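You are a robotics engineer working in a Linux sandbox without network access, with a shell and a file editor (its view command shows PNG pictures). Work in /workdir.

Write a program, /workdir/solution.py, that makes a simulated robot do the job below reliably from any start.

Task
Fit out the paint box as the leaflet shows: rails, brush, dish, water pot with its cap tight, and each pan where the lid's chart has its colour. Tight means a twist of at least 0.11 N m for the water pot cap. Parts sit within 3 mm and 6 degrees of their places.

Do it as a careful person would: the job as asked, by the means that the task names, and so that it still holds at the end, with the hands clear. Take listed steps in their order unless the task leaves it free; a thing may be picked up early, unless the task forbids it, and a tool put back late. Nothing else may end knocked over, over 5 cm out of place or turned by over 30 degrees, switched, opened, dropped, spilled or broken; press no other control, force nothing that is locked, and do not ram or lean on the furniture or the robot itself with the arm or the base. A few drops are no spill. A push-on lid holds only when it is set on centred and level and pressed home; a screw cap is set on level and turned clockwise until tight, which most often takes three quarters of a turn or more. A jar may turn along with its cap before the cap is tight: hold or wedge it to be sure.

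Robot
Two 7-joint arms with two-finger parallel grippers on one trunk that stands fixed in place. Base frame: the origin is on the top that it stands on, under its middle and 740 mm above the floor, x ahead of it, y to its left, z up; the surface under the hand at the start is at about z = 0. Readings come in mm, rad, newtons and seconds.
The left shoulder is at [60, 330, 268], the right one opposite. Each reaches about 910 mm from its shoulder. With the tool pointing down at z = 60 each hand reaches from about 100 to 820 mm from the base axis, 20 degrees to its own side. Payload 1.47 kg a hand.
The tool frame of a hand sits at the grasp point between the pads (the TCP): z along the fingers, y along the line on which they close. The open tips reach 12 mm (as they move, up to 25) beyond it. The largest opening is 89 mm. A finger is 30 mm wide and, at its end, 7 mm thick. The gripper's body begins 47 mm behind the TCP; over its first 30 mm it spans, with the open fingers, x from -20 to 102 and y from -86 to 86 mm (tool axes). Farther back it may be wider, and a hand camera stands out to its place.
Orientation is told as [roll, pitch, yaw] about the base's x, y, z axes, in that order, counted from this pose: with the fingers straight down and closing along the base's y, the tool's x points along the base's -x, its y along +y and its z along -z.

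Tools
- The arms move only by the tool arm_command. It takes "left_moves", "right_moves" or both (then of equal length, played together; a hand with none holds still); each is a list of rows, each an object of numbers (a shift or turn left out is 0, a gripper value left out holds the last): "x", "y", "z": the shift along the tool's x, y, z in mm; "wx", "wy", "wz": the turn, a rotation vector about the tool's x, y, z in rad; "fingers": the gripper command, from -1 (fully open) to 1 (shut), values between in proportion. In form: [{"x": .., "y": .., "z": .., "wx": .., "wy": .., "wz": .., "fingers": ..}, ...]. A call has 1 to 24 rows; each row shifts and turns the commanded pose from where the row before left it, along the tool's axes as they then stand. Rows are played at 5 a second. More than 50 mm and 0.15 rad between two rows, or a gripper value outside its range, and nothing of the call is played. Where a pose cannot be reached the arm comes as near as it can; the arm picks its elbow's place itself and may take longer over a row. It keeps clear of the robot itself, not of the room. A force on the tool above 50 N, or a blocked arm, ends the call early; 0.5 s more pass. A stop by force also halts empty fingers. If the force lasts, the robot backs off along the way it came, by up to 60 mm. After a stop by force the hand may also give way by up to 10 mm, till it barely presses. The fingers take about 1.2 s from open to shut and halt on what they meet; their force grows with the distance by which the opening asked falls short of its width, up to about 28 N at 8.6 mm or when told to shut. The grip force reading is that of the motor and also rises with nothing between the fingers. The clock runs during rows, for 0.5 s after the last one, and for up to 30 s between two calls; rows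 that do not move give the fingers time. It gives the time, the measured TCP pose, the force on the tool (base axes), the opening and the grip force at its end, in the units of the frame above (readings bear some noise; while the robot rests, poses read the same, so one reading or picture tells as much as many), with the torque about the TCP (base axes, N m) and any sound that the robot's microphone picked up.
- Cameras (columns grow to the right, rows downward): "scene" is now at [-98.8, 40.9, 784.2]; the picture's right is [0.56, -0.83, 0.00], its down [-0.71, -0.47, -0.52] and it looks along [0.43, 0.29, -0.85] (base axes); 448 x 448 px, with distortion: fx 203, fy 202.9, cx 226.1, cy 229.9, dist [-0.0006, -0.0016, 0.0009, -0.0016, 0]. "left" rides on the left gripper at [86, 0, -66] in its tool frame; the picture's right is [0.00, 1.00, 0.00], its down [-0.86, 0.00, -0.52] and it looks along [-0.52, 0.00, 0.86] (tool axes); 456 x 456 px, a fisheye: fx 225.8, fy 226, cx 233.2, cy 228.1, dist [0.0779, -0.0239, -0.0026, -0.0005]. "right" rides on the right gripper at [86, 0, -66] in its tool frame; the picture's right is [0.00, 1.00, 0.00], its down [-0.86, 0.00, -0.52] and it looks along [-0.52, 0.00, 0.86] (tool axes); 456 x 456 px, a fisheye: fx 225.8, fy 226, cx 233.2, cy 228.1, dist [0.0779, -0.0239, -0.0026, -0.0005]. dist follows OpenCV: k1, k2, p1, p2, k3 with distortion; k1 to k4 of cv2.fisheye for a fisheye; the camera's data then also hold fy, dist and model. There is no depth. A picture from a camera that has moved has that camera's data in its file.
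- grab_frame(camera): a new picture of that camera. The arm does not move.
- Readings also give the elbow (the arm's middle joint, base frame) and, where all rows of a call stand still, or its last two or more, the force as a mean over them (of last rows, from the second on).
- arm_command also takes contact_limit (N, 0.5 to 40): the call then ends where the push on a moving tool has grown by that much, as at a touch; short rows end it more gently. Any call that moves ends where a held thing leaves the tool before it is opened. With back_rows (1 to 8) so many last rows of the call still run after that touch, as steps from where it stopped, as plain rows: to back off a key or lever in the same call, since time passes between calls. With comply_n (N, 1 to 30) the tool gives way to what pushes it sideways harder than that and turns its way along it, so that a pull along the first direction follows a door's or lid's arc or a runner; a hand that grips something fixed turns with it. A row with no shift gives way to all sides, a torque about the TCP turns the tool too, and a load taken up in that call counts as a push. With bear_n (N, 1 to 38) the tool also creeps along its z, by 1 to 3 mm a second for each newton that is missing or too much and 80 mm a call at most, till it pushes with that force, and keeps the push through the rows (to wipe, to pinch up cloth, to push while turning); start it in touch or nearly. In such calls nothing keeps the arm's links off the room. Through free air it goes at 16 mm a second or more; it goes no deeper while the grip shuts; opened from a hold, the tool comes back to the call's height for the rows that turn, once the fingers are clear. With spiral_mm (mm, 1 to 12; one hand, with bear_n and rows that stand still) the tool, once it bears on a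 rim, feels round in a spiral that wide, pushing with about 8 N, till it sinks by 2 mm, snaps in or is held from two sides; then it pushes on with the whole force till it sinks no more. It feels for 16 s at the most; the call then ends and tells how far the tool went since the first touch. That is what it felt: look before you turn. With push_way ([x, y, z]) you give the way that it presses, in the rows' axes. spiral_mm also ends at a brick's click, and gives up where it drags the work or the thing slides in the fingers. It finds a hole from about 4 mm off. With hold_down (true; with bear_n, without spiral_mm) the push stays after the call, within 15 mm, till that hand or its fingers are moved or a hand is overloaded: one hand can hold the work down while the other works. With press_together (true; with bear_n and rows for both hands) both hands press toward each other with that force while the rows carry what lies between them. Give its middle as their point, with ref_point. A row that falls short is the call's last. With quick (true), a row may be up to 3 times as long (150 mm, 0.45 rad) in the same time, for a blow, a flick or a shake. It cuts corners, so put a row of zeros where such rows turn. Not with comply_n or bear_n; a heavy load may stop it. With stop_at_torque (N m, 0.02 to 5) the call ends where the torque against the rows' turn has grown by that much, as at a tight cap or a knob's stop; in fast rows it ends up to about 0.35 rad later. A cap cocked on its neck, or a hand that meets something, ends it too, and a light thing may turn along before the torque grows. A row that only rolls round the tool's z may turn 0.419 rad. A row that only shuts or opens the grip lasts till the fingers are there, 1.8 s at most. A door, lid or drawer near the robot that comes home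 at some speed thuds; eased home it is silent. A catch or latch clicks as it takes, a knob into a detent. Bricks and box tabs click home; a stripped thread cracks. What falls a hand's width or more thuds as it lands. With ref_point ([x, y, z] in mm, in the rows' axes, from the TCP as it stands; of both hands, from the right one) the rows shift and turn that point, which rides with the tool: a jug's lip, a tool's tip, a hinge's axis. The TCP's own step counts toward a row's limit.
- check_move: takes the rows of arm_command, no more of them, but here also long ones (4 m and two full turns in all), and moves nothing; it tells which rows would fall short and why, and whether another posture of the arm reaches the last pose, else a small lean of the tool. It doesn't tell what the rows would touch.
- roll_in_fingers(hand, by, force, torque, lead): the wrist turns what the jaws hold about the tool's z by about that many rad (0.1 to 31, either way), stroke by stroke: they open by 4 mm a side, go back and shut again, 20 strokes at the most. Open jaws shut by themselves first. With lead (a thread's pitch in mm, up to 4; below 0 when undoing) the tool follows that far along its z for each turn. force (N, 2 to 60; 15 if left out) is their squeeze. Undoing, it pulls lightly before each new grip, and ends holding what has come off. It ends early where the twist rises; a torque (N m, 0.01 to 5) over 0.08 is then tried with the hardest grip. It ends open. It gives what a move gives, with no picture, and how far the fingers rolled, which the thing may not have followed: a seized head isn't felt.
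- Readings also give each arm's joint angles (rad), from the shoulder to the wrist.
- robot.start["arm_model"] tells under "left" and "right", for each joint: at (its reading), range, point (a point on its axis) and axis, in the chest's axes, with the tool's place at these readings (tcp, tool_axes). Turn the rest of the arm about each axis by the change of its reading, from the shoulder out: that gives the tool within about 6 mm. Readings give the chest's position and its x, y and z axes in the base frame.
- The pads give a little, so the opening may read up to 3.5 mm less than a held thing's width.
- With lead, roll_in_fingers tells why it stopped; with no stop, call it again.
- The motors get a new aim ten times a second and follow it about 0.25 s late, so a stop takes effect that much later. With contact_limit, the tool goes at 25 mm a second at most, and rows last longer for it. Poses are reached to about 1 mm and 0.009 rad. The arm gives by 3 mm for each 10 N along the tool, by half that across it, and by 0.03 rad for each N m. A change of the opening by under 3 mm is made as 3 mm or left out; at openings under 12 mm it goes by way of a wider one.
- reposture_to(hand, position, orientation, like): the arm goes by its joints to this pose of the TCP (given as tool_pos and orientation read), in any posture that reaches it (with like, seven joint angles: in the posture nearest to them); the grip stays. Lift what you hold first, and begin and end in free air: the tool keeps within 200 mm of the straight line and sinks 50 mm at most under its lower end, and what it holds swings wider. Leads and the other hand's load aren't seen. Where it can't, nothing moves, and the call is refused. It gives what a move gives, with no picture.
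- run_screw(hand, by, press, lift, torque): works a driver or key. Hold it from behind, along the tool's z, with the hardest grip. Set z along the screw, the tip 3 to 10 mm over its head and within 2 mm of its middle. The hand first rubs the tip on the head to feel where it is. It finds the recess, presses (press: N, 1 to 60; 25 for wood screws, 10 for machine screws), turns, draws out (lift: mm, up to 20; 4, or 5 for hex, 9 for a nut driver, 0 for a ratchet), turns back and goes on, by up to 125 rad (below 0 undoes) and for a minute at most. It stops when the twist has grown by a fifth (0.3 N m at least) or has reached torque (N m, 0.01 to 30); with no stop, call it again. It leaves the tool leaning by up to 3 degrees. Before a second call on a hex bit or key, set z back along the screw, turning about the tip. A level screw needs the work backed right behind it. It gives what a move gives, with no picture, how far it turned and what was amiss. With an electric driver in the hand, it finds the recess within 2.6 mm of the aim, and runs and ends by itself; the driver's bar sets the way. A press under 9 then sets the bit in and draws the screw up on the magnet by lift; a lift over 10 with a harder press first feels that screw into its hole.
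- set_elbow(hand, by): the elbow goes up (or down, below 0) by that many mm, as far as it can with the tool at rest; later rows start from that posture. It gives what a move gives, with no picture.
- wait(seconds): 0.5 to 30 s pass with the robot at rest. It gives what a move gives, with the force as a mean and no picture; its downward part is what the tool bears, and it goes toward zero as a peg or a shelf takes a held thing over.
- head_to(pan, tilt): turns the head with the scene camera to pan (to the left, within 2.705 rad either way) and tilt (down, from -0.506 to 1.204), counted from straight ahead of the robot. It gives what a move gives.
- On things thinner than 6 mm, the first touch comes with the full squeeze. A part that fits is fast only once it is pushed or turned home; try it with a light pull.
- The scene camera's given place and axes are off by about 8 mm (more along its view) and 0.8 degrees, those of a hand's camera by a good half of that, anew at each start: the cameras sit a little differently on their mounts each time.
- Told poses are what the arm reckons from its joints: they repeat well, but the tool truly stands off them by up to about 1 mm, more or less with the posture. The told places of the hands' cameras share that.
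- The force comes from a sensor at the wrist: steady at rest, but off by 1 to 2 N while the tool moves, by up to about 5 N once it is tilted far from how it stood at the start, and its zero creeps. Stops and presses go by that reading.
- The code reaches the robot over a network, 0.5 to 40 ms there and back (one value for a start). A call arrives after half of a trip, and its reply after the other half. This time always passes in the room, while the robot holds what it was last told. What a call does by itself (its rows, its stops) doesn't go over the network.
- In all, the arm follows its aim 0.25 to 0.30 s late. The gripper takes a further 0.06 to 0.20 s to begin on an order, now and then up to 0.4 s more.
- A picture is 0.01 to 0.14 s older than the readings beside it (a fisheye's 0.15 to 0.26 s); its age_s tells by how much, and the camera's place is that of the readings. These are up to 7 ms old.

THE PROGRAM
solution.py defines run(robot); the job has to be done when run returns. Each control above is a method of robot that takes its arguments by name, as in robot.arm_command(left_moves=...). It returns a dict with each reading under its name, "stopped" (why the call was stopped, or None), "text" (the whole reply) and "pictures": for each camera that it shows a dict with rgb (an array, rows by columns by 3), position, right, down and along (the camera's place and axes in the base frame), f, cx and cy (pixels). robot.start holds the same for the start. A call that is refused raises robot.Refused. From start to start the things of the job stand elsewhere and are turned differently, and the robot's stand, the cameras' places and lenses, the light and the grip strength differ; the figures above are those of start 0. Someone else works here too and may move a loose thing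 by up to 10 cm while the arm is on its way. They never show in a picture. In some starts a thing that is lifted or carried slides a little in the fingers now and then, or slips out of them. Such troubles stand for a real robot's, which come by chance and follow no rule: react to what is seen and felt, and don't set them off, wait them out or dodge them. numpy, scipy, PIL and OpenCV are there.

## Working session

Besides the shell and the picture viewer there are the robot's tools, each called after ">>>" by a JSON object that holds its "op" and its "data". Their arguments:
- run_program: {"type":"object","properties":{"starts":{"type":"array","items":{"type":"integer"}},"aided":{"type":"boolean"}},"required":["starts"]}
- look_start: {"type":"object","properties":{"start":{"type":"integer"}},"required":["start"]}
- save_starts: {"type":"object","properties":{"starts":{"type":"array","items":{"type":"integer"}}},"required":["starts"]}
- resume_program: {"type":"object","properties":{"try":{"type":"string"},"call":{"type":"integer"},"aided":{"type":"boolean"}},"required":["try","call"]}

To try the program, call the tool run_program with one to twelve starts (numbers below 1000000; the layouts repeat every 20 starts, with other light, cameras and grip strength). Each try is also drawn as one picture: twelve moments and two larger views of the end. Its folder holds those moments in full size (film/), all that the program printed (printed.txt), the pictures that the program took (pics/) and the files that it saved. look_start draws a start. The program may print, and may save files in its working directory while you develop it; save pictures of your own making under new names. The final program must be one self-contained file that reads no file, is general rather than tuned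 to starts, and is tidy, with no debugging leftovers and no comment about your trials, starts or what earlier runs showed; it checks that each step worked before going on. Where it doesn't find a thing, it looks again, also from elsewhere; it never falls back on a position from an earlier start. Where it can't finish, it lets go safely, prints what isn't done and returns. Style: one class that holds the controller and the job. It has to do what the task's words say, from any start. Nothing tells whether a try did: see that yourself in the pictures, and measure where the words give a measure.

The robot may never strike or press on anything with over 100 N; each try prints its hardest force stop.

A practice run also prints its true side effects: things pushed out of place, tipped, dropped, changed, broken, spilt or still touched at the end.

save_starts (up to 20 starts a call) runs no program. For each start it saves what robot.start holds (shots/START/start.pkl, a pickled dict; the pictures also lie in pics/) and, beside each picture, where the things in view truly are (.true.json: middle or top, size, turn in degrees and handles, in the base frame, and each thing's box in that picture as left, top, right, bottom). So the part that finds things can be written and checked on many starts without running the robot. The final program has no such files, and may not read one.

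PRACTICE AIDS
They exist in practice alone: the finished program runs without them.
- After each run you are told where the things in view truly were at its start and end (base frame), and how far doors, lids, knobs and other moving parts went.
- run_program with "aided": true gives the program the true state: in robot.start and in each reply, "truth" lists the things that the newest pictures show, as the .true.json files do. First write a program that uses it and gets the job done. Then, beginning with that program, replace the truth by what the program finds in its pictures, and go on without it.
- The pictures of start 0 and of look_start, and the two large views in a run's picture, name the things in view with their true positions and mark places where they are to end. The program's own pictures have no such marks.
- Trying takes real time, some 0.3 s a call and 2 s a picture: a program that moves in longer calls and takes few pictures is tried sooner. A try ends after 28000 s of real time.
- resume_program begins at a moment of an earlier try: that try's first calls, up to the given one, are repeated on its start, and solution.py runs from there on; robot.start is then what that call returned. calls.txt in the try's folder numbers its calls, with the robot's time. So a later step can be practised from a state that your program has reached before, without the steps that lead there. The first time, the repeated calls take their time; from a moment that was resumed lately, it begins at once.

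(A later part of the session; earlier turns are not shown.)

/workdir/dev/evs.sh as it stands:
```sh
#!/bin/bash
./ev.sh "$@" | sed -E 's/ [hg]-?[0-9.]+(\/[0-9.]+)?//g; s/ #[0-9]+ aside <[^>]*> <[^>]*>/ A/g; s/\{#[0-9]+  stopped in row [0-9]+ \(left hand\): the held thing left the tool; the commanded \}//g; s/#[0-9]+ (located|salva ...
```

```bash
cd /workdir/dev; cat p1_head.py p2_move.py
```

```text
"""Fit out a watercolour box with the left arm, guided by its hand camera and its wrist sensor.

Lengths are in mm, angles in rad, poses are 4 x 4 matrices. A part's frame lies in the middle of its
underside. The box's frame lies in the middle of the tray, level with the floors of its pockets; x runs
along the rails, away from the pot, and y points away from the lid. A seated part's axes are the box's.
"""
import math
from types import SimpleNamespace

import cv2
import numpy as np
from scipy.ndimage import gaussian_filter1d
from scipy.spatial.transform import Rotation

QUARTER = math.pi / 2
CORNERS = np.array([[1, 1, 0], [-1, 1, 0], [-1, -1, 0], [1, -1, 0]])
STEP, RISE, FALL, LINE = range(4)  # edges: any change of colour, lighter outside, darker outside, white line


def frame(x=0.0, y=0.0, z=0.0, yaw=0.0, roll=0.0, pitch=0.0):
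    """A pose, or a stack of poses where the values are arrays."""
    values = np.stack(np.broadcast_arrays(x, y, z, yaw, roll, pitch), axis=-1)
    poses = np.tile(np.eye(4), values.shape[:-1] + (1, 1))
    poses[..., :3, :3] = Rotation.from_euler('ZXY', values[..., 3:]).as_matrix()
    poses[..., :3, 3] = values[..., :3]
    return poses


def shift(values):
    """The pose given by a translation and a rotation vector."""
    pose = np.eye(4)
    pose[:3, :3] = Rotation.from_rotvec(values[3:6]).as_matrix()
    pose[:3, 3] = values[:3]
    return pose


def between(first, second):
    """Translation and rotation vector from one pose to another, in the axes of the first."""
    step = np.linalg.inv(first) @ second
    return np.r_[step[:3, 3], Rotation.from_matrix(step[:3, :3]).as_rotvec()]


def apart(first, second):
    return np.linalg.norm(first[:3, 3] - second[:3, 3])


def carried(poses, points):
    """Points given in the axes of a pose, or of each of a stack of poses, as they lie outside."""
    return points @ np.swapaxes(poses[..., :3, :3], -1, -2) + (poses[:3, 3] if poses.ndim == 2 else poses[:, None, :3, 3])


def heading(pose):
    """The yaw of a part or of the hand, taken from its y axis."""
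    return math.atan2(-pose[0, 1], pose[1, 1])


def wrapped(angle, period=2 * math.pi):
    return (angle + period / 2) % period - period / 2


def rectangle(length, width, z, edge, side=0, at=(0, 0), trim=3.0, spacing=3.0):
    """Outline samples, a row each: point, outward normal, kind of edge, and the side it shows from
    (1 from outside only, -1 from inside only, 0 from anywhere)."""
    rows = []
    for sign in (-1, 1):
        for y in np.linspace(trim - width / 2, width / 2 - trim, round(width / spacing)):
            rows.append([at[0] + sign * length / 2, at[1] + y, z, sign, 0, 0, edge, side])
        for x in np.linspace(trim - length / 2, length / 2 - trim, round(length / spacing)):
            rows.append([at[0] + x, at[1] + sign * width / 2, z, 0, sign, 0, edge, side])
    return np.array(rows, float)


def circle(radius, z, edge, side=0):
    turns = np.linspace(0, 2 * math.pi, 36, endpoint=False)
    return np.array([[radius * c, radius * s, z, c, s, 0, edge, side] for c, s in zip(np.cos(turns), np.sin(turns))])


def brush_outline():
    stations, radii = [-65, -55, -48, -44.5, -33, 20, 40, 60, 65], [0.3, 3.6, 4.3, 4.3, 5.4, 5.4, 5.1, 3.7, 2.8]
    rows = []
    for x in np.arange(-62, 63, 3.0):
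        before, radius, after = np.interp([x - 0.5, x, x + 0.5], stations, radii)
        norm = math.hypot(before - after, 1)
        rows += [[x, s * radius, 5.5, (before - after) / norm, s / norm, 0, STEP, 0] for s in (-1, 1)]
    for x, radius in ((-19.5, 5.4), (-44.3, 4.2)):  # the two ends of the ferrule
        rows += [[x, radius * math.sin(a), 5.5 + radius * math.cos(a), 1, 0, 0, STEP, 0]
                 for a in np.linspace(-0.6, 0.6, 9)]
    return np.array(rows)


def placed(outline, pose):
    return np.c_[carried(pose, outline[:, :3]), outline[:, 3:6] @ pose[:3, :3].T, outline[:, 6:]]


def surface(shape):
    """Samples all round a part, about its middle, a row each: point, run of the edge, normal of the face, and
    what shows there (0 an edge, 1 the part's colour, 2 white)."""
    def ring(outline, z, normal, shows, count):
        outline = outline[np.unique(np.linspace(0, len(outline) - 1, count).round().astype(int))]
        return [[x, y, own if z is None else z, -ny, nx, 0, *(normal or (nx, ny, 0)), shows]
                for x, y, own, nx, ny in outline[:, :5]]

    def patch(z, up, shows):
        return [[x, y, z, 1, 0, 0, 0, 0, up, shows]
                for x in np.linspace(*shape.patch[:2], 4) for y in np.linspace(-1, 1, 3) * shape.patch[2]]

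    lower = (shape.outline[:, 7] == 1) & (shape.outline[:, 6] != LINE)
    top, wall = shape.outline[~lower], shape.outline[lower]
    rows = ring(top, None, (0, 0, 1), 0, 16 + len(top) // 6) + patch(shape.face, 1, 1)
    if len(wall):
        rows += ring(wall, shape.face / 2, None, 1, 20) + ring(wall, 0, (0, 0, -1), 0, 20) + patch(0, -1, 1 + (shape is PAN))
        for z in (2.4, 9.8) if shape is PAN else (0, shape.face):  # a pan is white but for its paint and a band
            rows += ring(wall, z, None, 0, 16)
        half = wall[:, :2].max(0)
        rows += [[*half * corner, z, 0, 0, 1, *np.multiply(corner, face), 0, 0] for z in (3, shape.face - 3)
                 for corner in CORNERS[:, :2] for face in np.eye(2) if shape.turns]
    return (np.array(rows) - np.eye(10)[2] * shape.size[2] / 2).astype(np.float32)


def filling(shape, top=None, spacing=5.0):
    """Points spread through a part, up to a height over its underside."""
    length, width, height = shape.size
    x, y, z = np.meshgrid(*(np.linspace(-1, 1, 2 + round(extent / spacing)) for extent in (length, width, 2 * height)))
    points = np.stack([x * length, y * width, (z + 1) * (top or height)], axis=-1) / 2
    neck = (points[..., 2] > shape.face) & (shape is POT)
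    return points[np.hypot(x, y) < np.where(neck, 0.6, 2 if shape.turns else 1.06)]


def tip_reach(opening):
    """How far the fingertips stand beyond the TCP; they draw back as they open."""
    return FINGER_REACH - (opening - 17) ** 2 / 390


def gripper(opening):
    """Points on the fingers and on those faces of the gripper's body that may come low."""
    layers = [((-15, -7.5, 0, 7.5, 15), (0, 7), 0), ((-15, 15), (0, 7), 8), ((-15, 15), (0, 7), 18),
              ((-8, 0, 8), (13,), 6), ((-12, 12), (28,), 35)]
    points = [(x, side * (opening / 2 + y), z - tip_reach(opening))
              for xs, ys, z in layers for x in xs for y in ys for side in (-1, 1)]
    body = [(x, y, 47) for x in (-110, -65, -20, 20) for y in (-60, -20, 20, 60)]
    return np.array(points + body + [(58, y, z) for y in (-25, 0, 25) for z in range(74, 110, 7)])


# The kit. size: extent; face: height of the outline that shows best; turns: quarter turns after which it looks
# the same again (0: round); grip: height of the TCP over its underside; depth: how far it sinks into its seat;
# patch: where its colour shows (x from, x to, half width); steps: extents of the levels of an uneven top.
SLOTS = [-54.0, -27.0, 0.0, 27.0, 54.0]
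RAIL = SimpleNamespace(
    size=(139, 36, 14), face=14.3, turns=2, grip=33.0, depth=6, patch=(-66, 66, 15),
    outline=np.vstack([rectangle(138.6, 35.9, 14.3, STEP), rectangle(138.4, 35.4, 0, STEP, 1)]
                      + [rectangle(20, 31, 14.3, STEP, at=(x, 0)) for x in SLOTS]))
BRUSH = SimpleNamespace(
    size=(130, 11, 11), face=5.5, turns=4, grip=26.5, depth=6, patch=(-17, 60, 3.5), outline=brush_outline())
PAN = SimpleNamespace(
    size=(19, 30, 12), face=11.5, turns=2, grip=33.3, depth=4, patch=(-6.5, 6.5, 12),
    outline=np.vstack([rectangle(16.7, 27.8, 11.6, STEP, spacing=2), rectangle(19, 30, 11.4, LINE, 1, trim=4),
                       rectangle(19, 30, 3.7, STEP, 1, trim=4)]))
DISH_MOUTH, CAP_MOUTH = rectangle(44.8, 34.8, 15, STEP, trim=7), circle(12.5, 10, RISE)
DISH = SimpleNamespace(
    size=(50, 40, 15), face=15, turns=2, grip=31.5, depth=6, patch=(-22, 22, 17), steps=[(50, 40, 15), (44, 34, 2)],
    outline=np.vstack([rectangle(49.4, 39.4, 15, STEP, trim=7), DISH_MOUTH, rectangle(46.7, 36.7, 0.9, STEP, 1, trim=7)]))
POT = SimpleNamespace(
    size=(40, 40, 29), face=19, turns=1, grip=34.0, depth=6, patch=(-18, 18, 18), steps=[(40, 40, 19), (22, 22, 29)],
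    outline=np.vstack([rectangle(39.8, 39.8, 19, STEP, trim=5), rectangle(39.3, 39.3, 1.7, STEP, 1, trim=5),
                       circle(10.5, 29, RISE)]))
CAP = SimpleNamespace(
    size=(30, 30, 10), face=10, turns=0, grip=28.0, depth=3, patch=(-10, 10, 10),
    outline=np.vstack([circle(14.7, 10, STEP), circle(14.7, 0.7, STEP, 1)]))

RAIL_SEATS = [(33.5, -30.0), (33.5, 30.0)]  # back, front
POT_SEAT, DISH_SEAT, BRUSH_SEAT = (-74.0, -29.0), (-74.0, 29.0), (33.5, 0.0, 14.5)
SLOT_FLOOR, TRAY_TOP, CHART_TOP, BRUSH_REST, BOARD_TOP, TABLE_TOP = 10.0, 6.0, 6.7, 4.2, -4.0, -13.0
SWATCHES = [[(33.5 + x, y) for x in SLOTS] for y in (-160.9, -111.7)]  # rows as RAIL_SEATS
CHART = SimpleNamespace(
    face=CHART_TOP, turns=4, patch=None,
    outline=np.vstack([rectangle(21.5, 32.4, CHART_TOP, RISE, at=at, spacing=6) for row in SWATCHES for at in row]))
BOX_EXTENT = np.array([[-111.0, -208.0], [111.0, 68.0]])  # with the open lid
BOX_BLOCKS = [  # middle, extent and top of the board, its stops, the tray, the lid, the brush's clips and the walls
    (0, -72, 800, 300, BOARD_TOP), (0, 0, 238, 32, 2), (0, 0, 222, 136, TRAY_TOP), (0, -138, 222, 140, CHART_TOP),
    (5.5, 0, 6, 19, 19), (61.5, 0, 6, 19, 19), (-109.5, -70, 3, 276, 21), (109.5, -70, 3, 276, 21),
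    (0, 66.5, 222, 3, 21), (0, -70, 222, 10, 21), (0, -207, 222, 3, 21)]
WHITE, GREY, HANDLE_RED, POT_BLUE = (0.95, 0.95, 0.95), (0.75, 0.75, 0.77), (0.65, 0.2, 0.17), (0.3, 0.5, 0.7)
CAP_LOOSE, CAP_TIGHT, THREAD_LEAD, CAP_TWIST = 26.0, 21.0, 3.0, 0.2
TOPPLING = 1.25  # set down with more tilt than this, the cap does not drop upright by itself

# The robot.
HAND_DOWN = np.diag([-1.0, 1.0, -1.0, 1.0])
FULL_OPENING, FINGER_REACH, WRIST_HEIGHT = 88.8, 25.2, 246.0
CAMERA_DOUBT = np.array([4, 4, 4, 0.01, 0.01, 0.01, 0.01, 3, 3, 0.005])  # mount; focal length, centre, distortion
ARM_DOUBT = np.array([0.4, 0.4, 0.4, 0.0015, 0.0015, 0.0015])
# Only with its wrist folded over does the arm reach close to its own foot. These postures lead there.
FOLDING = [[0.9, -0.1, -1.1, 1.9, -0.1, 1.25, 1.5], [2.3, 0.6, -2.6, 2.3, 0.3, 1.3, 1.0],
           [2.3, 0.85, -2.6, 2.75, -1.2, 0.2, 0.8]]
FOLDED_HIGH, FOLDED_LOW = [1.54, 0.6, -2.28, 2.28, -2.68, -1.3, 0.78], [1.58, 0.5, -1.87, 2.55, -2.49, -0.86, 0.78]
SHOULDER = np.array([60.0, 330.0])
SWING_RADIUS = 215.0  # the hand passes the arm's foot no nearer than this
WRIST_ROOM = np.array([[-350.0, -184.0], [307.0, 80.0]])  # in the box's frame; keeps the forearm off leaflet and wall
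LEANS = (-0.3, 1.05)  # how far the hand can pitch just over the board, camera down and camera up
TRAVEL, CLEARANCE = 72.0, 37.0  # heights over the box's frame at which the TCP and a load's lowest point pass the kit
SQUEEZE = 9.0  # asking for an opening this much under a part's width gives the full grip
PATIENCE = 2000.0  # seconds on the robot's clock after which nothing is tried again
# Where the hand stands to take pictures: x, y, z and yaw in the box's frame.
CHART_STANDS = [(0, -100, 140, 0.7), (33, -115, TRAVEL, QUARTER), (50, -136, TRAVEL, 0), (33, -150, TRAVEL, -QUARTER),
                (*RAIL_SEATS[0], TRAVEL, 0)]
BOARD_STANDS = [(-190, -72, 185, 0), (-250, -97, 205, -QUARTER), (250, -97, 205, -QUARTER), (290, -72, 185, 0)]
TRAY_STANDS = [(70, -90, 120, -QUARTER), (55, -10, 130, 0)]


class PaintBoxJob:
    """The arm's controller, its eyes and the steps of the job."""

    def __init__(self, robot):
        self.robot = robot
        self.troubles = RuntimeError, ValueError, robot.Refused
        self.reading = robot.start
        self.camera_fix = np.zeros(10)
        self.white = np.full(3, 210.0)
        self.ground = None
        self.box = None
        self.parts = []
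        self.spots = []  # where parts lay on the open board
        self.cap_tight = False
        self.random = np.random.default_rng(0)

    # ---------------------------------------------------------------- moving

    def pose_of(self, arm):
        """The TCP's frame with z up and the camera on its -x side."""
        pose = frame(*self.reading[arm + '_tool_pos'])
        pose[:3, :3] = Rotation.from_euler('xyz', self.reading[arm + '_orientation']).as_matrix()
        return pose

    @property
    def hand(self):
        return self.pose_of('left')

    @property
    def opening(self):
        return self.reading['left_opening']

    @staticmethod
    def rows(start, poses, pace, turn_pace=0.14):
        rows = []
        for goal in poses:
            way, turn = goal[:3, 3] - start[:3, 3], between(start, goal)[3:]
            count = max(1, math.ceil(np.linalg.norm(way) / pace), math.ceil(np.linalg.norm(turn) / turn_pace))
            for _ in range(count):
                after = frame(*way / count) @ start @ shift(np.r_[0, 0, 0, turn / count])
                step = between(start @ HAND_DOWN, after @ HAND_DOWN)
                rows.append(dict(zip(('x', 'y', 'z', 'wx', 'wy', 'wz'), step.tolist())))
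                start = after
        return rows

    def play(self, rows, arm='left', **options):
        """Play rows; False if something stopped them."""
        for first in range(0, len(rows), 24):
            self.reading = self.robot.arm_command(**{arm + '_moves': rows[first:first + 24]}, **options)
            if self.reading['stopped']:
                return False
        return True

    def move(self, *poses, pace=45.0, opening=None, rest=0, **options):
        rows = self.rows(self.hand, poses, pace) + [{}] * rest
        if opening is not None:
            rows[0] = dict(rows[0], fingers=1 - 2 * min(opening / FULL_OPENING, 1))
        return self.play(rows, **options)

    def set_fingers(self, opening):
        self.move(opening=opening, rest=1)

    def bear(self, force):
        self.move(rest=2, bear_n=force)

    def headway(self):
        """The height over the box's frame at which the hand can travel; a load that hangs low needs more."""
        drops = [-carried(lean @ part.held, filling(part.shape))[:, 2].min() + lean[2, 3]
                 for part in self.parts if part.held is not None
                 for lean in (self.hand, frame(), frame(pitch=self.righting(part.held)))]
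        return max([TRAVEL] + [CLEARANCE + drop for drop in drops])

    def level(self, pose, height=None):
        """The upright pose, at a height over the box's frame and within the wrist's room, that leads to a pose."""
        spot = np.clip(between(self.box, pose @ frame(z=WRIST_HEIGHT / 2))[:2], *WRIST_ROOM)
        return self.box @ frame(*spot, height or self.headway(), heading(pose) - heading(self.box))

    def over(self, pose):
        """A pose moved straight up to where the hand can travel."""
        return frame(z=max(self.box[2, 3] + self.headway() - pose[2, 3], 0)) @ pose

    def lift(self):
        """Go straight up and set the hand upright."""
        if self.hand[2, 3] < self.box[2, 3] + self.headway() - 3 or self.hand[2, 2] < 0.998:
            self.move(frame(z=8) @ self.hand, self.over(self.hand), self.level(self.hand), pace=15, rest=1)

    @staticmethod
    def wound(pose):
        """The hand's yaw, counted so that it stays within the range of the wrist."""
        middle = math.atan2(*(pose[:2, 3] - SHOULDER)[::-1]) + 0.9
        return middle + wrapped(heading(pose) - middle)

    def route(self, start, goal):
        """Poses on the way to a goal, bowed out round the arm's own foot."""
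        ends = np.array([start[:3, 3], goal[:3, 3]]) - [*SHOULDER, 0]
        radii = np.linalg.norm(ends[:, :2], axis=1)
        yaw, turn = self.wound(start), self.wound(goal) - self.wound(start)
        distance = np.linalg.norm(ends[1] - ends[0])
        length = 0.7 * np.linalg.norm((ends[1] - ends[0])[:2]) + 100 * abs(turn)
        poses = []
        for share in np.linspace(0, 1, 1 + math.ceil(max(distance / 34, abs(turn) / 0.135)))[1:-1]:
            spot = ends[0] + share * (ends[1] - ends[0])
            least = min(SWING_RADIUS, radii[0] + share * length, radii[1] + (1 - share) * length)
            spot[:2] *= max(1, least / np.linalg.norm(spot[:2]))
            poses.append(frame(*spot + [*SHOULDER, 0], yaw + share * turn))
        return poses + [goal]

    def travel(self, goal, opening=None):
        """Go to a pose over the kit and come to rest there; False if the hand did not get there."""
        self.move(*self.route(self.hand, goal), opening=opening, rest=2)
        error = between(self.hand, goal)
        return np.linalg.norm(error[:3]) < 5 and np.linalg.norm(error[3:]) < 0.05

    def has_room(self, poses):
        wrists = carried(np.linalg.inv(self.box), poses[..., :3, 3] + WRIST_HEIGHT * poses[..., :3, 2])[..., :2]
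        return np.all((wrists > WRIST_ROOM[0]) & (wrists < WRIST_ROOM[1]), axis=-1)

    def reaches(self, goal, opening=None):
        """Whether the arm can get down to a pose from where it is, with some room to spare."""
        if not self.has_room(goal):
            return False
        if opening is not None and abs(opening - self.opening) > 4:
            self.set_fingers(opening)  # open fingers need more room beside the arm's foot
        inward = (SHOULDER - goal[:2, 3]) / np.linalg.norm(SHOULDER - goal[:2, 3])
        poses = self.route(self.hand, self.level(goal))[::4] + [self.level(goal), goal, frame(*4 * inward) @ goal]
        return 'every row is in reach' in self.robot.check_move(left_moves=self.rows(self.hand, poses, 500, 1.5))['text']

    def take_posture(self, pose, joints):
        angles = Rotation.from_matrix(pose[:3, :3]).as_euler('xyz')
        self.reading = self.robot.reposture_to(hand='left', position=pose[:3, 3].tolist(),
                                               orientation=angles.tolist(), like=list(joints))

    def hand_at(self, joints):
        """Where the left hand stands at these joint angles."""
        model, pose = self.robot.start['arm_model']['left'], frame(*self.robot.start['chest position'])
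        for axis, point, zero, angle in zip(model['axis'], np.array(model['point']), model['at'], joints):
            pose = pose @ shift(np.r_[point, np.multiply(axis, angle - zero)]) @ frame(*-point)
        tool = frame(*model['tcp'])
        tool[:3, :3] = np.transpose(model['tool_axes'])
        return pose @ tool @ HAND_DOWN

    def get_ready(self):
        """Take the right arm out of the way and fold the left wrist over, high above the table."""
        self.play(self.rows(self.pose_of('right'), [frame(400, -250, 320)], 45), arm='right')
        self.travel(frame(330, 450, 330, -0.52), FULL_OPENING)
        for joints in FOLDING:
            self.take_posture(self.hand_at(joints), joints)
        self.take_posture(frame(290, 400, 260, 1.75), FOLDED_HIGH)

    def centre_arm(self):
        """Come back in front of the shoulder and undo the drift of the elbow."""
        middle = frame(*SHOULDER + [240, 0], self.box[2, 3] + 97, QUARTER)
        self.lift()
        self.move(*self.route(self.hand, middle))
        if np.abs(np.subtract(self.reading['left_joint angles'], FOLDED_LOW)).max() > 0.15:
            try:
                self.take_posture(middle, FOLDED_LOW)
            except self.robot.Refused:
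                self.move(frame(z=120) @ middle)
                self.take_posture(frame(z=120) @ middle, FOLDED_HIGH)

    def look(self):
        picture = self.robot.grab_frame(camera='left')['pictures']['left']
        camera = frame(*picture['position'])
        camera[:3, :3] = np.column_stack([picture['right'], picture['down'], picture['along']])
        return SimpleNamespace(
            image=np.asarray(picture['rgb'], np.float32), camera=camera, tool=self.hand @ HAND_DOWN,
            opening=self.opening, dist=picture['dist'], centre=np.array([picture['cx'], picture['cy']]),
            focal=np.array([picture['f'], picture['fy']]))

    def look_from(self, stands):
        """Pictures from hand poses given in the box's frame."""
        views = []
        for stand in stands:
            self.travel(self.level(self.box @ frame(*stand), stand[2]), FULL_OPENING)
            views.append(self.look())
        return views

    def look_round(self, pose):
        """Close pictures of a spot from four sides."""
        x, y = between(self.box, pose)[:2]
        lane = np.clip(y + 45, -60, 0)
        ahead, yaw = (120, 0) if x < WRIST_ROOM[1, 0] - 90 else (-120, math.pi)
        self.centre_arm()
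        return self.look_from([(x + along, lane - across, 100, yaw)
                               for along, across in ((0, 100), (0, 0), (ahead, 0), (ahead, 100))])
```

```bash
cd /workdir/dev; cat p3_see.py wrap.py; ./evs.sh 037 | cut -c1-900
```

```text
    # ---------------------------------------------------------------- seeing

    def project(self, view, points, fix=None):
        """Pixels of points in the base frame, through the fisheye with the corrections found for it."""
        fix = self.camera_fix if fix is None else fix
        local = carried(np.linalg.inv(view.camera @ shift(fix)), points)
        radius = np.hypot(local[..., 0], local[..., 1]) + 1e-9
        angle = np.minimum(np.arctan2(radius, local[..., 2]), 1.4)
        k1, k2, k3, k4 = view.dist
        scale = angle * np.polyval([k4, k3, k2, k1 + fix[9], 1], angle ** 2) * (1 + fix[6]) / radius
        return view.centre + fix[7:9] + view.focal * local[..., :2] * scale[..., None]

    def in_sight(self, view, points, pixels):
        """Which points lie within the picture and are not hidden by the hand."""
        size = view.image.shape[0]
        seen = (np.linalg.norm(pixels - view.centre, axis=-1) < 0.53 * size)
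        seen &= (pixels.min(-1) > 4) & (pixels.max(-1) < size - 5)
        to_tool = np.linalg.inv(view.tool)
        eye = (to_tool @ view.camera @ shift(self.camera_fix))[:3, 3]
        rays = carried(to_tool, points) - eye
        for finger_x in (16, 0, -16):
            share = (finger_x - eye[0]) / np.minimum(rays[..., 0], -1e-6)
            beside = np.abs(eye[1] + share * rays[..., 1]) - view.opening / 2
            above = FINGER_REACH + 1 - eye[2] - share * rays[..., 2]
            seen &= ~((share < 1) & ((above > 55) | (above > 0) & (beside > -1) & (beside < 12 + above)))
        return seen

    @staticmethod
    def sample(view, pixels):
        pixels = pixels.astype(np.float32)
        return cv2.remap(view.image, pixels[..., 0], pixels[..., 1], cv2.INTER_LINEAR, borderMode=cv2.BORDER_REPLICATE)

    def trace(self, view, outline, pose):
        """The visible samples of an outline: their pixels, normals in the picture, and how they move with the pose."""
        points, normals = np.split(placed(outline, pose)[:, :6], 2, axis=1)
        sight = view.camera[:3, 3] - points
        sight /= np.linalg.norm(sight, axis=1, keepdims=True)
        pixels = self.project(view, points)
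        keep = self.in_sight(view, points, pixels) & (sight[:, 2] > 0.45)
        keep &= (outline[:, 7] == 0) | (outline[:, 7] * (sight * normals).sum(1) > 0.2)
        points, normals, pixels, outline = points[keep], normals[keep], pixels[keep], outline[keep]
        along = self.project(view, points + 0.1 * np.cross(pose[:3, 2], normals)) - pixels
        across = along[:, ::-1] * [-1, 1] / np.linalg.norm(along, axis=1, keepdims=True)
        moved = [self.project(view, carried(pose @ shift(step), outline[:, :3])) for step in 1e-4 * np.eye(6)]
        rates = ((np.array(moved) - pixels) * across).sum(2).T / 1e-4
        return SimpleNamespace(keep=keep, pixels=pixels, across=across, rates=rates, edges=outline[:, 6].astype(int))

    def responses(self, view, trace, reach):
        """How strongly each sample's kind of edge shows along its normal, in quarter pixels up to reach."""
        steps = np.arange(-4 * reach - 12, 4 * reach + 13) / 4
        if not len(trace.pixels):
            return np.zeros((0, len(steps) - 24))
        colours = self.sample(view, trace.pixels[:, None] + steps[:, None] * trace.across[:, None])
        colours /= colours.mean((1, 2), keepdims=True) + 25
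        slope = 4 * gaussian_filter1d(colours, 3, axis=1, order=1)
        ridge = -40 * gaussian_filter1d(colours.min(2), 4.5, axis=1, order=2)
        kinds = np.array([np.sqrt((slope ** 2).mean(2)), slope.mean(2), -slope.mean(2), ridge])
        return np.maximum(kinds[trace.edges, np.arange(len(colours)), 12:-12], 0)

    def misses(self, view, trace, reach=2):
        """Pixels from each sample to the edge next to it; NaN where there is none."""
        strength = self.responses(view, trace, reach)
        before, middle, after = strength[:, :-2], strength[:, 1:-1], strength[:, 2:]
        offsets = np.arange(1 - 4 * reach, 4 * reach) / 4 + (after - before) / (2 * middle - before - after + 1e-9) / 8
        merit = np.where((middle > before) & (middle >= after) & (middle > 0.025), middle / (1 + offsets ** 2), 0)
        best = np.arange(len(merit)), merit.argmax(1)
        return np.where(merit[best] > 0, offsets[best], np.nan)

    def align(self, view, outline, pose, spread):
        """The pose within the spread (six half ranges in the pose's axes) whose outline lies best on edges."""
        trace = self.trace(view, outline, pose)
        if len(trace.rates) < 12:
            return pose
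        reach = math.ceil((np.abs(trace.rates) @ spread).max()) + 1
        strength = self.responses(view, trace, reach)
        counts = np.ceil(np.sqrt((trace.rates ** 2).mean(0)) * spread / 0.5).astype(int)
        axes = [np.linspace(-half, half, 2 * count + 1) for half, count in zip(spread, counts)]
        trials = np.stack(np.meshgrid(*axes), -1).reshape(-1, 6)
        scores = sum(row[np.rint(4 * (trials @ rate + reach)).astype(int)]
                     for row, rate in zip(strength / (strength + 0.08), trace.rates))
        return pose @ shift(trials[scores.argmax()])

    def fit(self, view, outline, pose, spread, slack=(0, 0, 0, 0, 0, 0)):
        """Align an outline and refine its pose; slack frees further axes a little in the refinement alone.
        Returns the pose and the share of the outline that lies on edges."""
        start = pose = self.align(view, outline, pose, np.array(spread, float))
        stiffness = np.diag(1 / (np.maximum(spread, slack) + 1e-6) ** 2)
        for _ in range(4):
            trace = self.trace(view, outline, pose)
            if len(trace.rates) < 12:
                return pose, 0.0
            misses = self.misses(view, trace)
            found = np.isfinite(misses)
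            rates, misses = trace.rates[found], misses[found]
            weighted = rates.T / (0.5 + 2 * misses ** 2)
            step = np.linalg.solve(weighted @ rates + stiffness, weighted @ misses + stiffness @ between(pose, start))
            pose = pose @ shift(step)
        return pose, float((np.abs(misses - rates @ step) < 0.8).sum() / len(found))

    @staticmethod
    def tint(colours):
        """Colours with the light's strength taken out."""
        colours = np.asarray(colours) + 0.02
        return colours / np.linalg.norm(colours, axis=-1, keepdims=True)

    def colour_at(self, view, pose, patch):
        """The median colour of a level patch (x from, x to, half width), white balanced; None if out of sight."""
        x, y = np.meshgrid(np.linspace(patch[0], patch[1], 9), np.linspace(-patch[2], patch[2], 9))
        points = carried(pose, np.dstack([x, y, 0 * x]))
        pixels = self.project(view, points)
        colours = self.sample(view, pixels)[self.in_sight(view, points, pixels)]
        return np.median(colours, axis=0) / self.white if len(colours) > 20 else None

    def plan(self, views, z, low, high):
        """The pictures laid flat on a level plane, a pixel to the mm: the run of their edges and their tints."""
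        x, y = np.meshgrid(np.arange(low[0], high[0]), np.arange(low[1], high[1]))
        points = np.dstack([x, y, np.full_like(x, z)])
        runs, layers, total = 0, [], 1e-6
        for view in views:
            pixels = self.project(view, points)
            image = self.sample(view, pixels)
            sight = view.camera[:3, 3] - points
            steep = sight[..., 2] / np.linalg.norm(sight, axis=2)
            weight = self.in_sight(view, points, pixels) * np.maximum(steep - 0.45, 0) ** 3
            smooth = cv2.GaussianBlur(np.log(image + 25), (0, 0), 0.6)
            gx, gy = (cv2.Sobel(smooth, -1, *order, scale=1 / 8) for order in ((1, 0), (0, 1)))
            tensor = np.dstack([(gx * gx - gy * gy).mean(2), (2 * gx * gy).mean(2), (gx * gx + gy * gy).mean(2)])
            tensor = cv2.GaussianBlur(tensor, (0, 0), 0.8)
            runs = runs + weight[..., None] * tensor[..., :2] / (tensor[..., 2:] + 0.04 * np.sqrt(tensor[..., 2:]) + 1e-4)
            layers.append((weight, np.float32(image / self.white)))
            total = total + weight
        return SimpleNamespace(z=z, low=np.array(low), runs=(runs / total[..., None]).astype(np.float32),
                               layers=[(np.float32(weight / total), colours) for weight, colours in layers])

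    def likeness(self, plan, colour):
        """How much each spot of a plan looks like a colour, by its tint and by its lightness among what is round it."""
        like = 0
        for weight, colours in plan.layers:
            light = cv2.blur(np.linalg.norm(colours, axis=2), (2, 2)) + 1e-3
            light /= cv2.dilate(light, np.ones((25, 25)))
            unlike = (1 - self.tint(colours) @ self.tint(colour)) / 0.025
            unlike += np.log((light + 0.1) / (np.linalg.norm(colour) / 1.7 + 0.1)) ** 2
            like = like + weight * (np.exp(-unlike) + 1e-3)
        return np.float32(like)

    def candidates(self, plan, shape, colour, count):
        """The poses in a plan that are most like an upright shape of that colour, best first."""
        outline = shape.outline[(shape.outline[:, 7] == 0) & (np.abs(shape.outline[:, 2] - shape.face) < 1)]
        middle = frame(*-outline[:, :3].mean(0))
        outline = placed(outline, middle)
        half = math.ceil(np.linalg.norm(outline[:, :2], axis=1).max()) + 1
        like = None if colour is None else self.likeness(plan, colour)
        yaws = np.arange(0, shape.turns * QUARTER + 1e-6, min(4 / half, 0.2))
        y, x = np.mgrid[-half:half + 1, -half:half + 1]
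        scores = []
        for yaw in yaws:
            turned = placed(outline, frame(half, half, 0, yaw))
            doubled = (turned[:, 3] + 1j * turned[:, 4]) ** 2 / len(turned)
            kernel = np.zeros(x.shape, complex)
            np.add.at(kernel, tuple(np.rint(turned[:, 1::-1]).astype(int).T), doubled)
            score = cv2.filter2D(plan.runs[..., 0], -1, kernel.real) + cv2.filter2D(plan.runs[..., 1], -1, kernel.imag)
            if colour is not None:
                local = (x + 1j * y) * np.exp(-1j * yaw)
                inside = (local.real > shape.patch[0]) & (local.real < shape.patch[1]) & (abs(local.imag) < shape.patch[2])
                score *= cv2.filter2D(like, -1, inside / inside.sum())
            scores.append(score)
        best, turn = np.max(scores, axis=0), np.argmax(scores, axis=0)
        found = []
        for _ in range(count):
            _, score, _, spot = cv2.minMaxLoc(best)
            found.append((score, frame(*(plan.low + spot), plan.z, yaws[turn[spot[::-1]]]) @ middle))
            cv2.circle(best, spot, 15, -1, -1)
        return found

    @staticmethod
    def judge(maps, samples, spots, turns):
        """How well a part's edges and colours fit the pictures, for many places of its middle and many turns.
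        Each map is a camera's place and its picture laid flat, on the left for tops and on the right for sides."""
        points, runs, normals = (turns.astype(np.float32).transpose(1, 0, 2) @ samples[:, k:k + 3].T for k in (0, 3, 6))
        points += spots.T[..., None]
        kinds = np.eye(3, dtype=np.float32)[samples[:, 9].astype(int)]
        found, shown = 0, 0
        for eye, image in maps:
            sight = eye[:, None, None] - points
            slope = sight[:2] / sight[2]
            x, y = eye[:2, None, None] - slope * eye[2]
            values = cv2.remap(image, np.where(normals[2] > 0.5, x, x + len(image)), y, cv2.INTER_LINEAR)
            a, b = runs[:2] - slope * runs[2]
            edge = (values[..., 0] * (b * b - a * a) - values[..., 1] * 2 * a * b) / (a * a + b * b + 1e-3)
            weight = np.clip((normals * sight).sum(0) / sight[2], 0, 0.6) * (values[..., 3] > 0)
            found += weight * (edge * kinds[:, 0] + values[..., 2] * kinds[:, 1] + values[..., 3] * kinds[:, 2])
            shown += weight
        found, shown = found @ kinds, shown @ kinds
        edges, colour = (found[:, :2] / (shown[:, :2] + 0.06 * kinds.sum(0)[:2])).T
        return np.maximum(edges, 0) * np.sqrt(colour * found[:, 1:].sum(1) / (shown[:, 1:].sum(1) + 1))

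    def box_outline(self):
        """The chart's swatches and the far walls of the empty pockets."""
        pieces = [CHART.outline]
        for part in self.parts:
            if part.seat[2, 3] == 0 and not part.seated:
                length, width = np.add(part.shape.size[:2], 1)
                pieces += [rectangle(length, width, z, edge, -1, part.seat[:2, 3], spacing=5)
                           for z, edge in ((TRAY_TOP, RISE), (0, FALL))]
        return np.vstack(pieces)

    def calibrate(self, views):
        """Find the camera's true mount and lens, and the box's pose, from several views of the chart."""
        sightings = []
        for view in views:
            pose, support = self.fit(view, CHART.outline, self.box, (9, 9, 0, 0, 0, 0), (9, 9, 9, 0.03, 0.03, 0.03))
            trace = self.trace(view, CHART.outline, pose)
            misses = self.misses(view, trace)
            good = np.abs(misses) < 1.2
            if support > 0.6 and good.sum() > 40:
                sightings.append((view, CHART.outline[trace.keep][good, :3], trace.across[good],
                                  (trace.pixels + misses[:, None] * trace.across)[good]))
        if len(sightings) < 3:
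            raise RuntimeError('the chart could not be measured')

        def errors(sighting, values):
            view, points, across, pixels = sighting
            return ((self.project(view, carried(self.box @ frame(*values[10:12], 0, values[12]), points), values[:10])
                     - pixels) * across).sum(1)

        doubt = np.r_[CAMERA_DOUBT, 50, 50, 1, np.tile(ARM_DOUBT, len(sightings))]
        values = np.r_[self.camera_fix, np.zeros(len(doubt) - 10)]
        for _ in range(6):
            normal, pull = np.diag(doubt ** -2), values / doubt ** 2
            for index, sighting in enumerate(sightings):
                own = 13 + 6 * index + np.arange(6)  # each view's share of the arm's own error
                local = values[:13] + np.r_[values[own], np.zeros(7)]
                error = errors(sighting, local)
                rates = np.zeros((len(error), len(values)))
                rates[:, :13] = np.transpose([errors(sighting, local + step) - error for step in 1e-5 * np.eye(13)]) / 1e-5
                rates[:, own] = rates[:, :6]
                weighted = rates.T / (0.1 + error ** 2)
                normal, pull = normal + weighted @ rates, pull + weighted @ error
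            values -= np.linalg.solve(normal, pull)
        self.camera_fix, self.box = values[:10], self.box @ frame(*values[10:12], 0, values[12])


# ---- development wrapper
import pickle, time
_T0, LIMIT = time.time(), 2100


def _fmt(a):
    if isinstance(a, np.ndarray) and a.shape == (4, 4):
        return '<%.1f %.1f %.1f %.1f%s>' % (*a[:3, 3], math.degrees(heading(a)), '' if a[2, 2] > .9998 else ' tilt %.0f' % math.degrees(math.acos(max(-1, a[2, 2]))))
    if isinstance(a, np.ndarray) and a.shape == (6,):
        return '(%.1f %.1f %.1f | %.1f %.1f %.1f)' % (*a[:3], *np.degrees(a[3:]))
    if isinstance(a, (list, tuple, np.ndarray)):
        return '[' + ' '.join(map(_fmt, a)) + ']'
    return '%.2f' % a if isinstance(a, (float, np.floating)) else str(a)


class Spy:
    def __init__(self, robot, log):
        self.r, self.log, self.start, self.Refused, self.n, self.truth = robot, log, robot.start, robot.Refused, 0, None

    def __getattr__(self, name):
        def call(**k):
            self.n += 1
            if time.time() - _T0 > LIMIT:
                raise SystemExit('dev time limit')
            try:
                r = getattr(self.r, name)(**k)
            except self.Refused as e:
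                print(f'  #{self.n} {name} REFUSED {e}', file=self.log)
                raise
            o = ' '.join(f'{a}={len(b) if "moves" in a else _fmt(b)}' for a, b in k.items() if a not in ('hand', 'like', 'orientation', 'position'))
            if 'left_tool_pos' in r:
                s = ' '.join(t + _fmt(r['left_' + a]) for t, a in (('', 'tool_pos'), ('', 'orientation'), ('F', 'contact_force'), ('T', 'ft_torque'), ('op', 'opening'), ('q', 'joint angles')))
                known = ('clock', '_tool_pos', '_orientation', '_contact_force', '_ft_torque', '_opening', '_finger_force', '_joint angles', '_elbow', 'chest', 'head pan', 'joints allow', 'mean force', 'stops so far')
                s += ' ' + ' '.join(l for l in r['text'].split('\n') if not any(w in l.split(':')[0] for w in known)).replace("the force on the tool changed by as much as was asked; the commanded pose now lies on the row's line, as far along as the tool got", 'touch')
                print(f'  #{self.n} {r["clock"]} {name.replace("arm_command", "")} {o} {s}', file=self.log)
            elif name == 'check_move':
                print(f'  #{self.n} check {r["text"][:200]!r}', file=self.log)
            elif name == 'grab_frame':
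                self.truth = r.get('truth')
            return r
        return call


class Dev(PaintBoxJob):
    def __init__(self, robot):
        self.log = open('log.txt', 'w', buffering=1)
        super().__init__(Spy(robot, self.log))

    def note(self, *a):
        print(*map(_fmt, a), file=self.log)

    def state(self):
        shapes = {id(globals()[n]): n for n in ('RAIL', 'BRUSH', 'PAN', 'DISH', 'POT', 'CAP')}
        s = {k: v for k, v in vars(self).items() if k not in ('robot', 'log', 'reading', 'parts', 'dbg', 'troubles')}
        s['parts'] = [dict(vars(p), shape=shapes[id(p.shape)]) for p in self.parts]
        return s

    def restore(self, s):
        vars(self).update(s)
        self.parts = [SimpleNamespace(**dict(dict(drags=0, jams=0), **dict(p, shape=globals()[p['shape']]))) for p in s['parts']]

    def look(self):
        v = super().look()
        pickle.dump(dict(vars(v), image=v.image.astype(np.uint8), truth=self.robot.truth, state=self.state()), open(f'v{self.robot.n}.pkl', 'wb'))
        near = sorted(self.robot.truth or [], key=lambda t: np.linalg.norm(self.hand[:3, 3] - [0, 0, 25] - t['centre']))[:1]
        self.note(f'  #{self.robot.n} look, real {time.time() - _T0:.0f}', *[(t['name'], carried(np.linalg.inv(self.hand), np.array(t['centre'])), t['centre'], t.get('yaw'), t.get('tilt')) for t in near])
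        return v


def run(robot):
    Dev(robot).run()
## 037_start67 1079 calls; F (9, 113) hover>0.65 held>0.57 felt<1.7 sits>0.73,<1.5 final(11)>0.76,<2.2
   #52 frontR: DROP L 0.51 <308 195 9 -88> #83 MISSED L 0.50 <342 113 9 -88> f0.2 s0.94
   #118 brush: DROP L 0.45 <228 432 28 89 t2> salvage 0.71 A DROP L 0.41 <287 390 20 89> drag L 0.42 <286 389 20 89> drag L 0.43 <281 379 21 90 t2> drag L 0.47 <281 379 20 90 t1> drag L 0.48 <281 380 20 90> drag L 0.45 <281 379 20 90 t1> drag L 0.46 <281 380 20 90 t1> drag L 0.44 <281 378 20 90 t1> drag L 0.44 <281 378 21 90 t2> drag L 0.46 <281 379 21 89 t2> drag L 0.48 <281 379 21 90 t2> drag L 0.42 <281 378 20 90 t1> drag L 0.42 <280 378 20 90 t2> drag #434 TROUBLE it would not go in
   #434 pan 1 backR: DROP L 0.38 <259 250 10 124 t6> f-0.6 s0.81
   #481 pan 2 backR: DROP L 0.52 <273 311 21 -104 t32> salvage 1.23 A f-0.6 s0.82
   #542 pan 3 backR: DROP L 0.45 <224 533 9 -26> salvage 1.25 A f-0.4 s0.98
   #646 pan 1 frontR: DROP L 0.36 <207 459 36 -67 t89> salvage 1.05 A L 0.52 <253 132 9 91 t6> f-0.5 s0.76
   #826 water pot: DROP L 0.40 <303 281 34 177> salvage 0.24 A f0.1 s0.77
   #885 cap: f-0.7 screwed 9.39 True S..
   #915 brush None: L 0.41 <285 376 20 90> drag L 0.44 <285 374 24 91 t3> drag L 0.42 <286 374 22 91 t1> drag L 0.40 <286 375 22 91> drag L 0.43 <286 376 21 91> drag L 0.39 <286 376 21 91 t1> drag L 0.40 <286 376 22 91 t2> drag L 0.42 <286 375 21 92 t2> drag
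## 037_start68 644 calls; F (9, 48) hover>0.72 held>0.60 felt<0.6 sits>0.60,<1.8 final(12)>0.64,<2.4
   #52 frontR: DROP L 0.54 <256 382 27 -89 t2> salvage 0.52 A f0.6 s0.90
   #113 brush: DROP L 0.44 <248 461 30 86 t3> salvage 0.62 A DROP L 0.42 <254 459 27 93 t4> salvage 0.78 A f0.2 s0.66
   #234 pan 2 backR: DROP L 0.50 <267 282 30 -91 t17> salvage 0.78 A f-0.6 s0.60
   #293 pan 3 backR: DROP L 0.44 <254 436 27 88 t14> salvage 1.25 A f-0.6 s0.94
   #415 pan 2 frontR: DROP L 0.34 <262 257 9 91 t3> f-0.5 s0.87
   #502 pan 5 frontR: DROP L 0.48 <231 577 9 89 t2> f-0.8 s0.93
   #568 water pot: DROP L 0.42 <343 218 9 12 t1> f0.1 s0.71
   #613 cap: f-0.2 screwed 9.51 True S..
## 037_start69 878 calls; F (10, 734) hover>0.70 held>0.58 felt<1.5 sits>0.57,<1.7 final(12)>0.67,<1.3
   #54 frontR: DROP L 0.51 <271 267 26 90 t14> salvage 0.43 A f0.2 s0.95
   #113 brush: DROP L 0.45 <285 485 29 93 t9> salvage 0.65 A L 0.46 <328 626 9 -89> DROP L 0.41 <281 517 9 178> drag L 0.41 <281 523 9 179> salvage 3.07 #226 MISSED L 0.38 <281 523 9 179> salvage 3.21 #250 MISSED L 0.35 <281 523 9 178> drag L 0.34 <281 524 9 179> salvage 3.33 A f-0.3 s0.73
   #367 pan 3 backR:  DROP L 0.48 <206 579 9 80 t3> salvage 1.72 A f-1.0 s0.89
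   #450 pan 5 backR:  #460 MISSED L 0.47 <255 589 9 -89> DROP L 0.44 <259 513 11 83 t11> salvage 1.65 A f-0.7 s0.95
   #535 pan 1 frontR: DROP L 0.42 <202 523 21 -62 t178> salvage 2.92 #568 MISSED L 0.45 <201 524 21 -61 t175> drag L 0.40 <221 536 21 -60 t179> salvage 1.29 A L 0.49 <254 146 9 -85 t6> f-0.9 s0.87
   #654 pan 2 frontR: DROP L 0.34 <268 265 10 -83 t7> salvage 1.43 A f1.5 s0.81
   #802 water pot: DROP L 0.43 <367 227 9 -82> f-0.2 s0.83
   #847 cap: f-0.5 screwed 9.34 True S..
## 037_start70 844 calls; F (9, 284) hover>0.76 held>0.53 felt<1.1 sits>0.65,<1.5 final(12)>0.54,<1.0
   #52 frontR: DROP L 0.54 <267 376 26 89> salvage 1.02 A L 0.51 <333 700 8 -89> salvage 0.48 A  #138 LOST <231 475 52 89> L 0.51 <223 463 32 -91 t7> salvage 0.42 A f-0.7 s0.94
   #189 brush: DROP L 0.39 <352 583 9 91> DROP L 0.34 <315 541 24 93 t15> salvage 0.49 A L 0.41 <329 628 9 89> f-0.0 s0.70
   #308 pan 2 backR: DROP L 0.33 <268 286 30 -93 t97> salvage 2.86 A L 0.48 <256 135 8 -86> f-0.5 s0.72
   #424 pan 5 backR: DROP L 0.43 <266 513 9 -86 t3> salvage 1.98 A f-0.8 s0.65
   #528 pan 3 frontR: DROP L 0.46 <198 477 23 89 t2> drag L 0.49 <197 477 22 89 t1> drag L 0.50 <198 476 23 90 t6> salvage 3.44 A f-1.0 s0.98
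   #658 pan 5 frontR: DROP L 0.52 <222 533 9 90 t8> f-0.7 s0.77
   #724 water pot: DROP L 0.36 <321 191 37 90 t179> salvage 0.19 A L 0.24 <327 163 29 -159 t91> salvage 0.26 A f-0.1 s0.78
   #813 cap: f-0.5 screwed 9.37 True S..
## 037_start71 961 calls; F (8, 873) hover>0.77 held>0.54 felt<1.2 sits>0.65,<1.2 final(1)>0.00,<0.0
   #52 frontR: DROP L 0.48 <247 394 30 -87 t14> salvage 0.54 A f0.2 s0.93
   #111 brush: DROP L 0.34 <327 545 23 93 t13> salvage 0.43 A L 0.41 <329 626 9 90> DROP L 0.33 <266 492 30 90 t3> salvage 0.68 A f0.7 s0.69
   #226 pan 1 backR: DROP L 0.50 <271 321 16 91 t14> salvage 0.83 A f-0.8 s0.98
   #307 pan 3 backR: #314 MISSED L 0.47 <227 622 9 89 t2> f-0.6 s0.99
   #416 pan 2 frontR: DROP L 0.49 <255 303 17 75 t30> salvage 1.57 A f0.7 s0.80
   #479 pan 3 frontR: DROP L 0.45 <198 424 24 88 t4> drag L 0.43 <197 424 22 91> drag L 0.43 <197 424 23 90 t1> drag L 0.40 <197 424 23 89 t2> drag L 0.43 <197 424 22 90> drag L 0.42 <197 424 23 -89 t2> drag L 0.39 <197 424 22 89 t1> drag L 0.39 <197 424 22 91> drag L 0.41 <197 424 23 92 t1> drag L 0.42 <197 424 22 92> drag L 0.42 <197 423 23 90 t3> salvage 7.42 #727 MISSED L 0.39 <197 422 22 92 t2> drag L 0.39 <197 422 23 91 t2> drag L 0.41 <197 423 22 91> drag L 0.36 <197 423 23 -90 t3> salvage 7.33 #810 MISSED #812 TROUBLE it would not go in
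   #832 pan 5 frontR: DROP L 0.48 <214 521 9 89 t5> f-0.6 s0.78
   #898 water pot: DROP L 0.44 <344 247 9 108 t1> f0.1 s0.83
   #943 cap: f-0.2 screwed 9.51 True
## 037_start72 966 calls; F (10, 74) hover>0.57 held>0.55 felt<0.8 sits>0.67,<0.9 final(1)>0.00,<0.0
   #31 backR:  #42 MISSED L 0.52 <330 629 9 -90> f-0.4 s0.97
   #78 frontR: DROP L 0.48 <291 222 22 94 t11> salvage 0.42 A L 0.52 <330 638 9 -90> f0.8 s0.93
   #162 brush: DROP L 0.41 <251 450 27 89 t1> salvage 0.89 A DROP L 0.42 <262 315 26 131 t6> salvage 0.52 A L 0.42 <406 200 37 180> salvage 0.43 A L 0.41 <320 201 9 -90> f-0.6 s0.77
   #346 pan 2 backR: {#357  stopped in row 10 (left hand): the held thing left the tool; the commanded} #357 LOST <275 330 52 90> L 0.40 <259 396 23 90 t3> drag L 0.48 <260 397 23 -89> {#400  left hand out of reach, approached as far as the arm can: row 1 (row 1: jo} drag L 0.50 <259 396 23 -89 t3> drag L 0.50 <259 397 23 90 t3> drag L 0.47 <259 398 23 -89> drag L 0.48 <259 398 22 -90> {#490  left hand out of reach, approached as far as the arm can: row 1 (row 1: jo} drag L 0.50 <259 397 23 90 t3> salvage 5.75 #511 MISSED L 0.45 <259 396 23 -88 t3> salvage 5.65 #532 MISSED L 0.42 <259 396 23 92 t2> drag L 0.40 <259 397 23 -87 t2> salvage 6.13 #574 MISSED L 0.36 <259 396 23 89> drag L 0.37 <2
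   #704 pan 4 backR: DROP L 0.43 <271 270 14 -92 t36> salvage 1.62 A f-0.5 s0.97
   #766 pan 5 backR: DROP L 0.46 <261 523 9 39> salvage 1.27 A f-0.9 s0.67
   #830 pan 1 frontR: DROP L 0.38 <196 396 39 54 t171> salvage 0.93 A L 0.40 <256 141 24 132 t92> salvage 0.80 A L 0.50 <256 129 9 0 t2>  #925 LOST <246 169 51 14> L 0.38 <206 218 22 -92 t174> salvage 0.82 A L 0.41 <255 139 24 139 t93>
```

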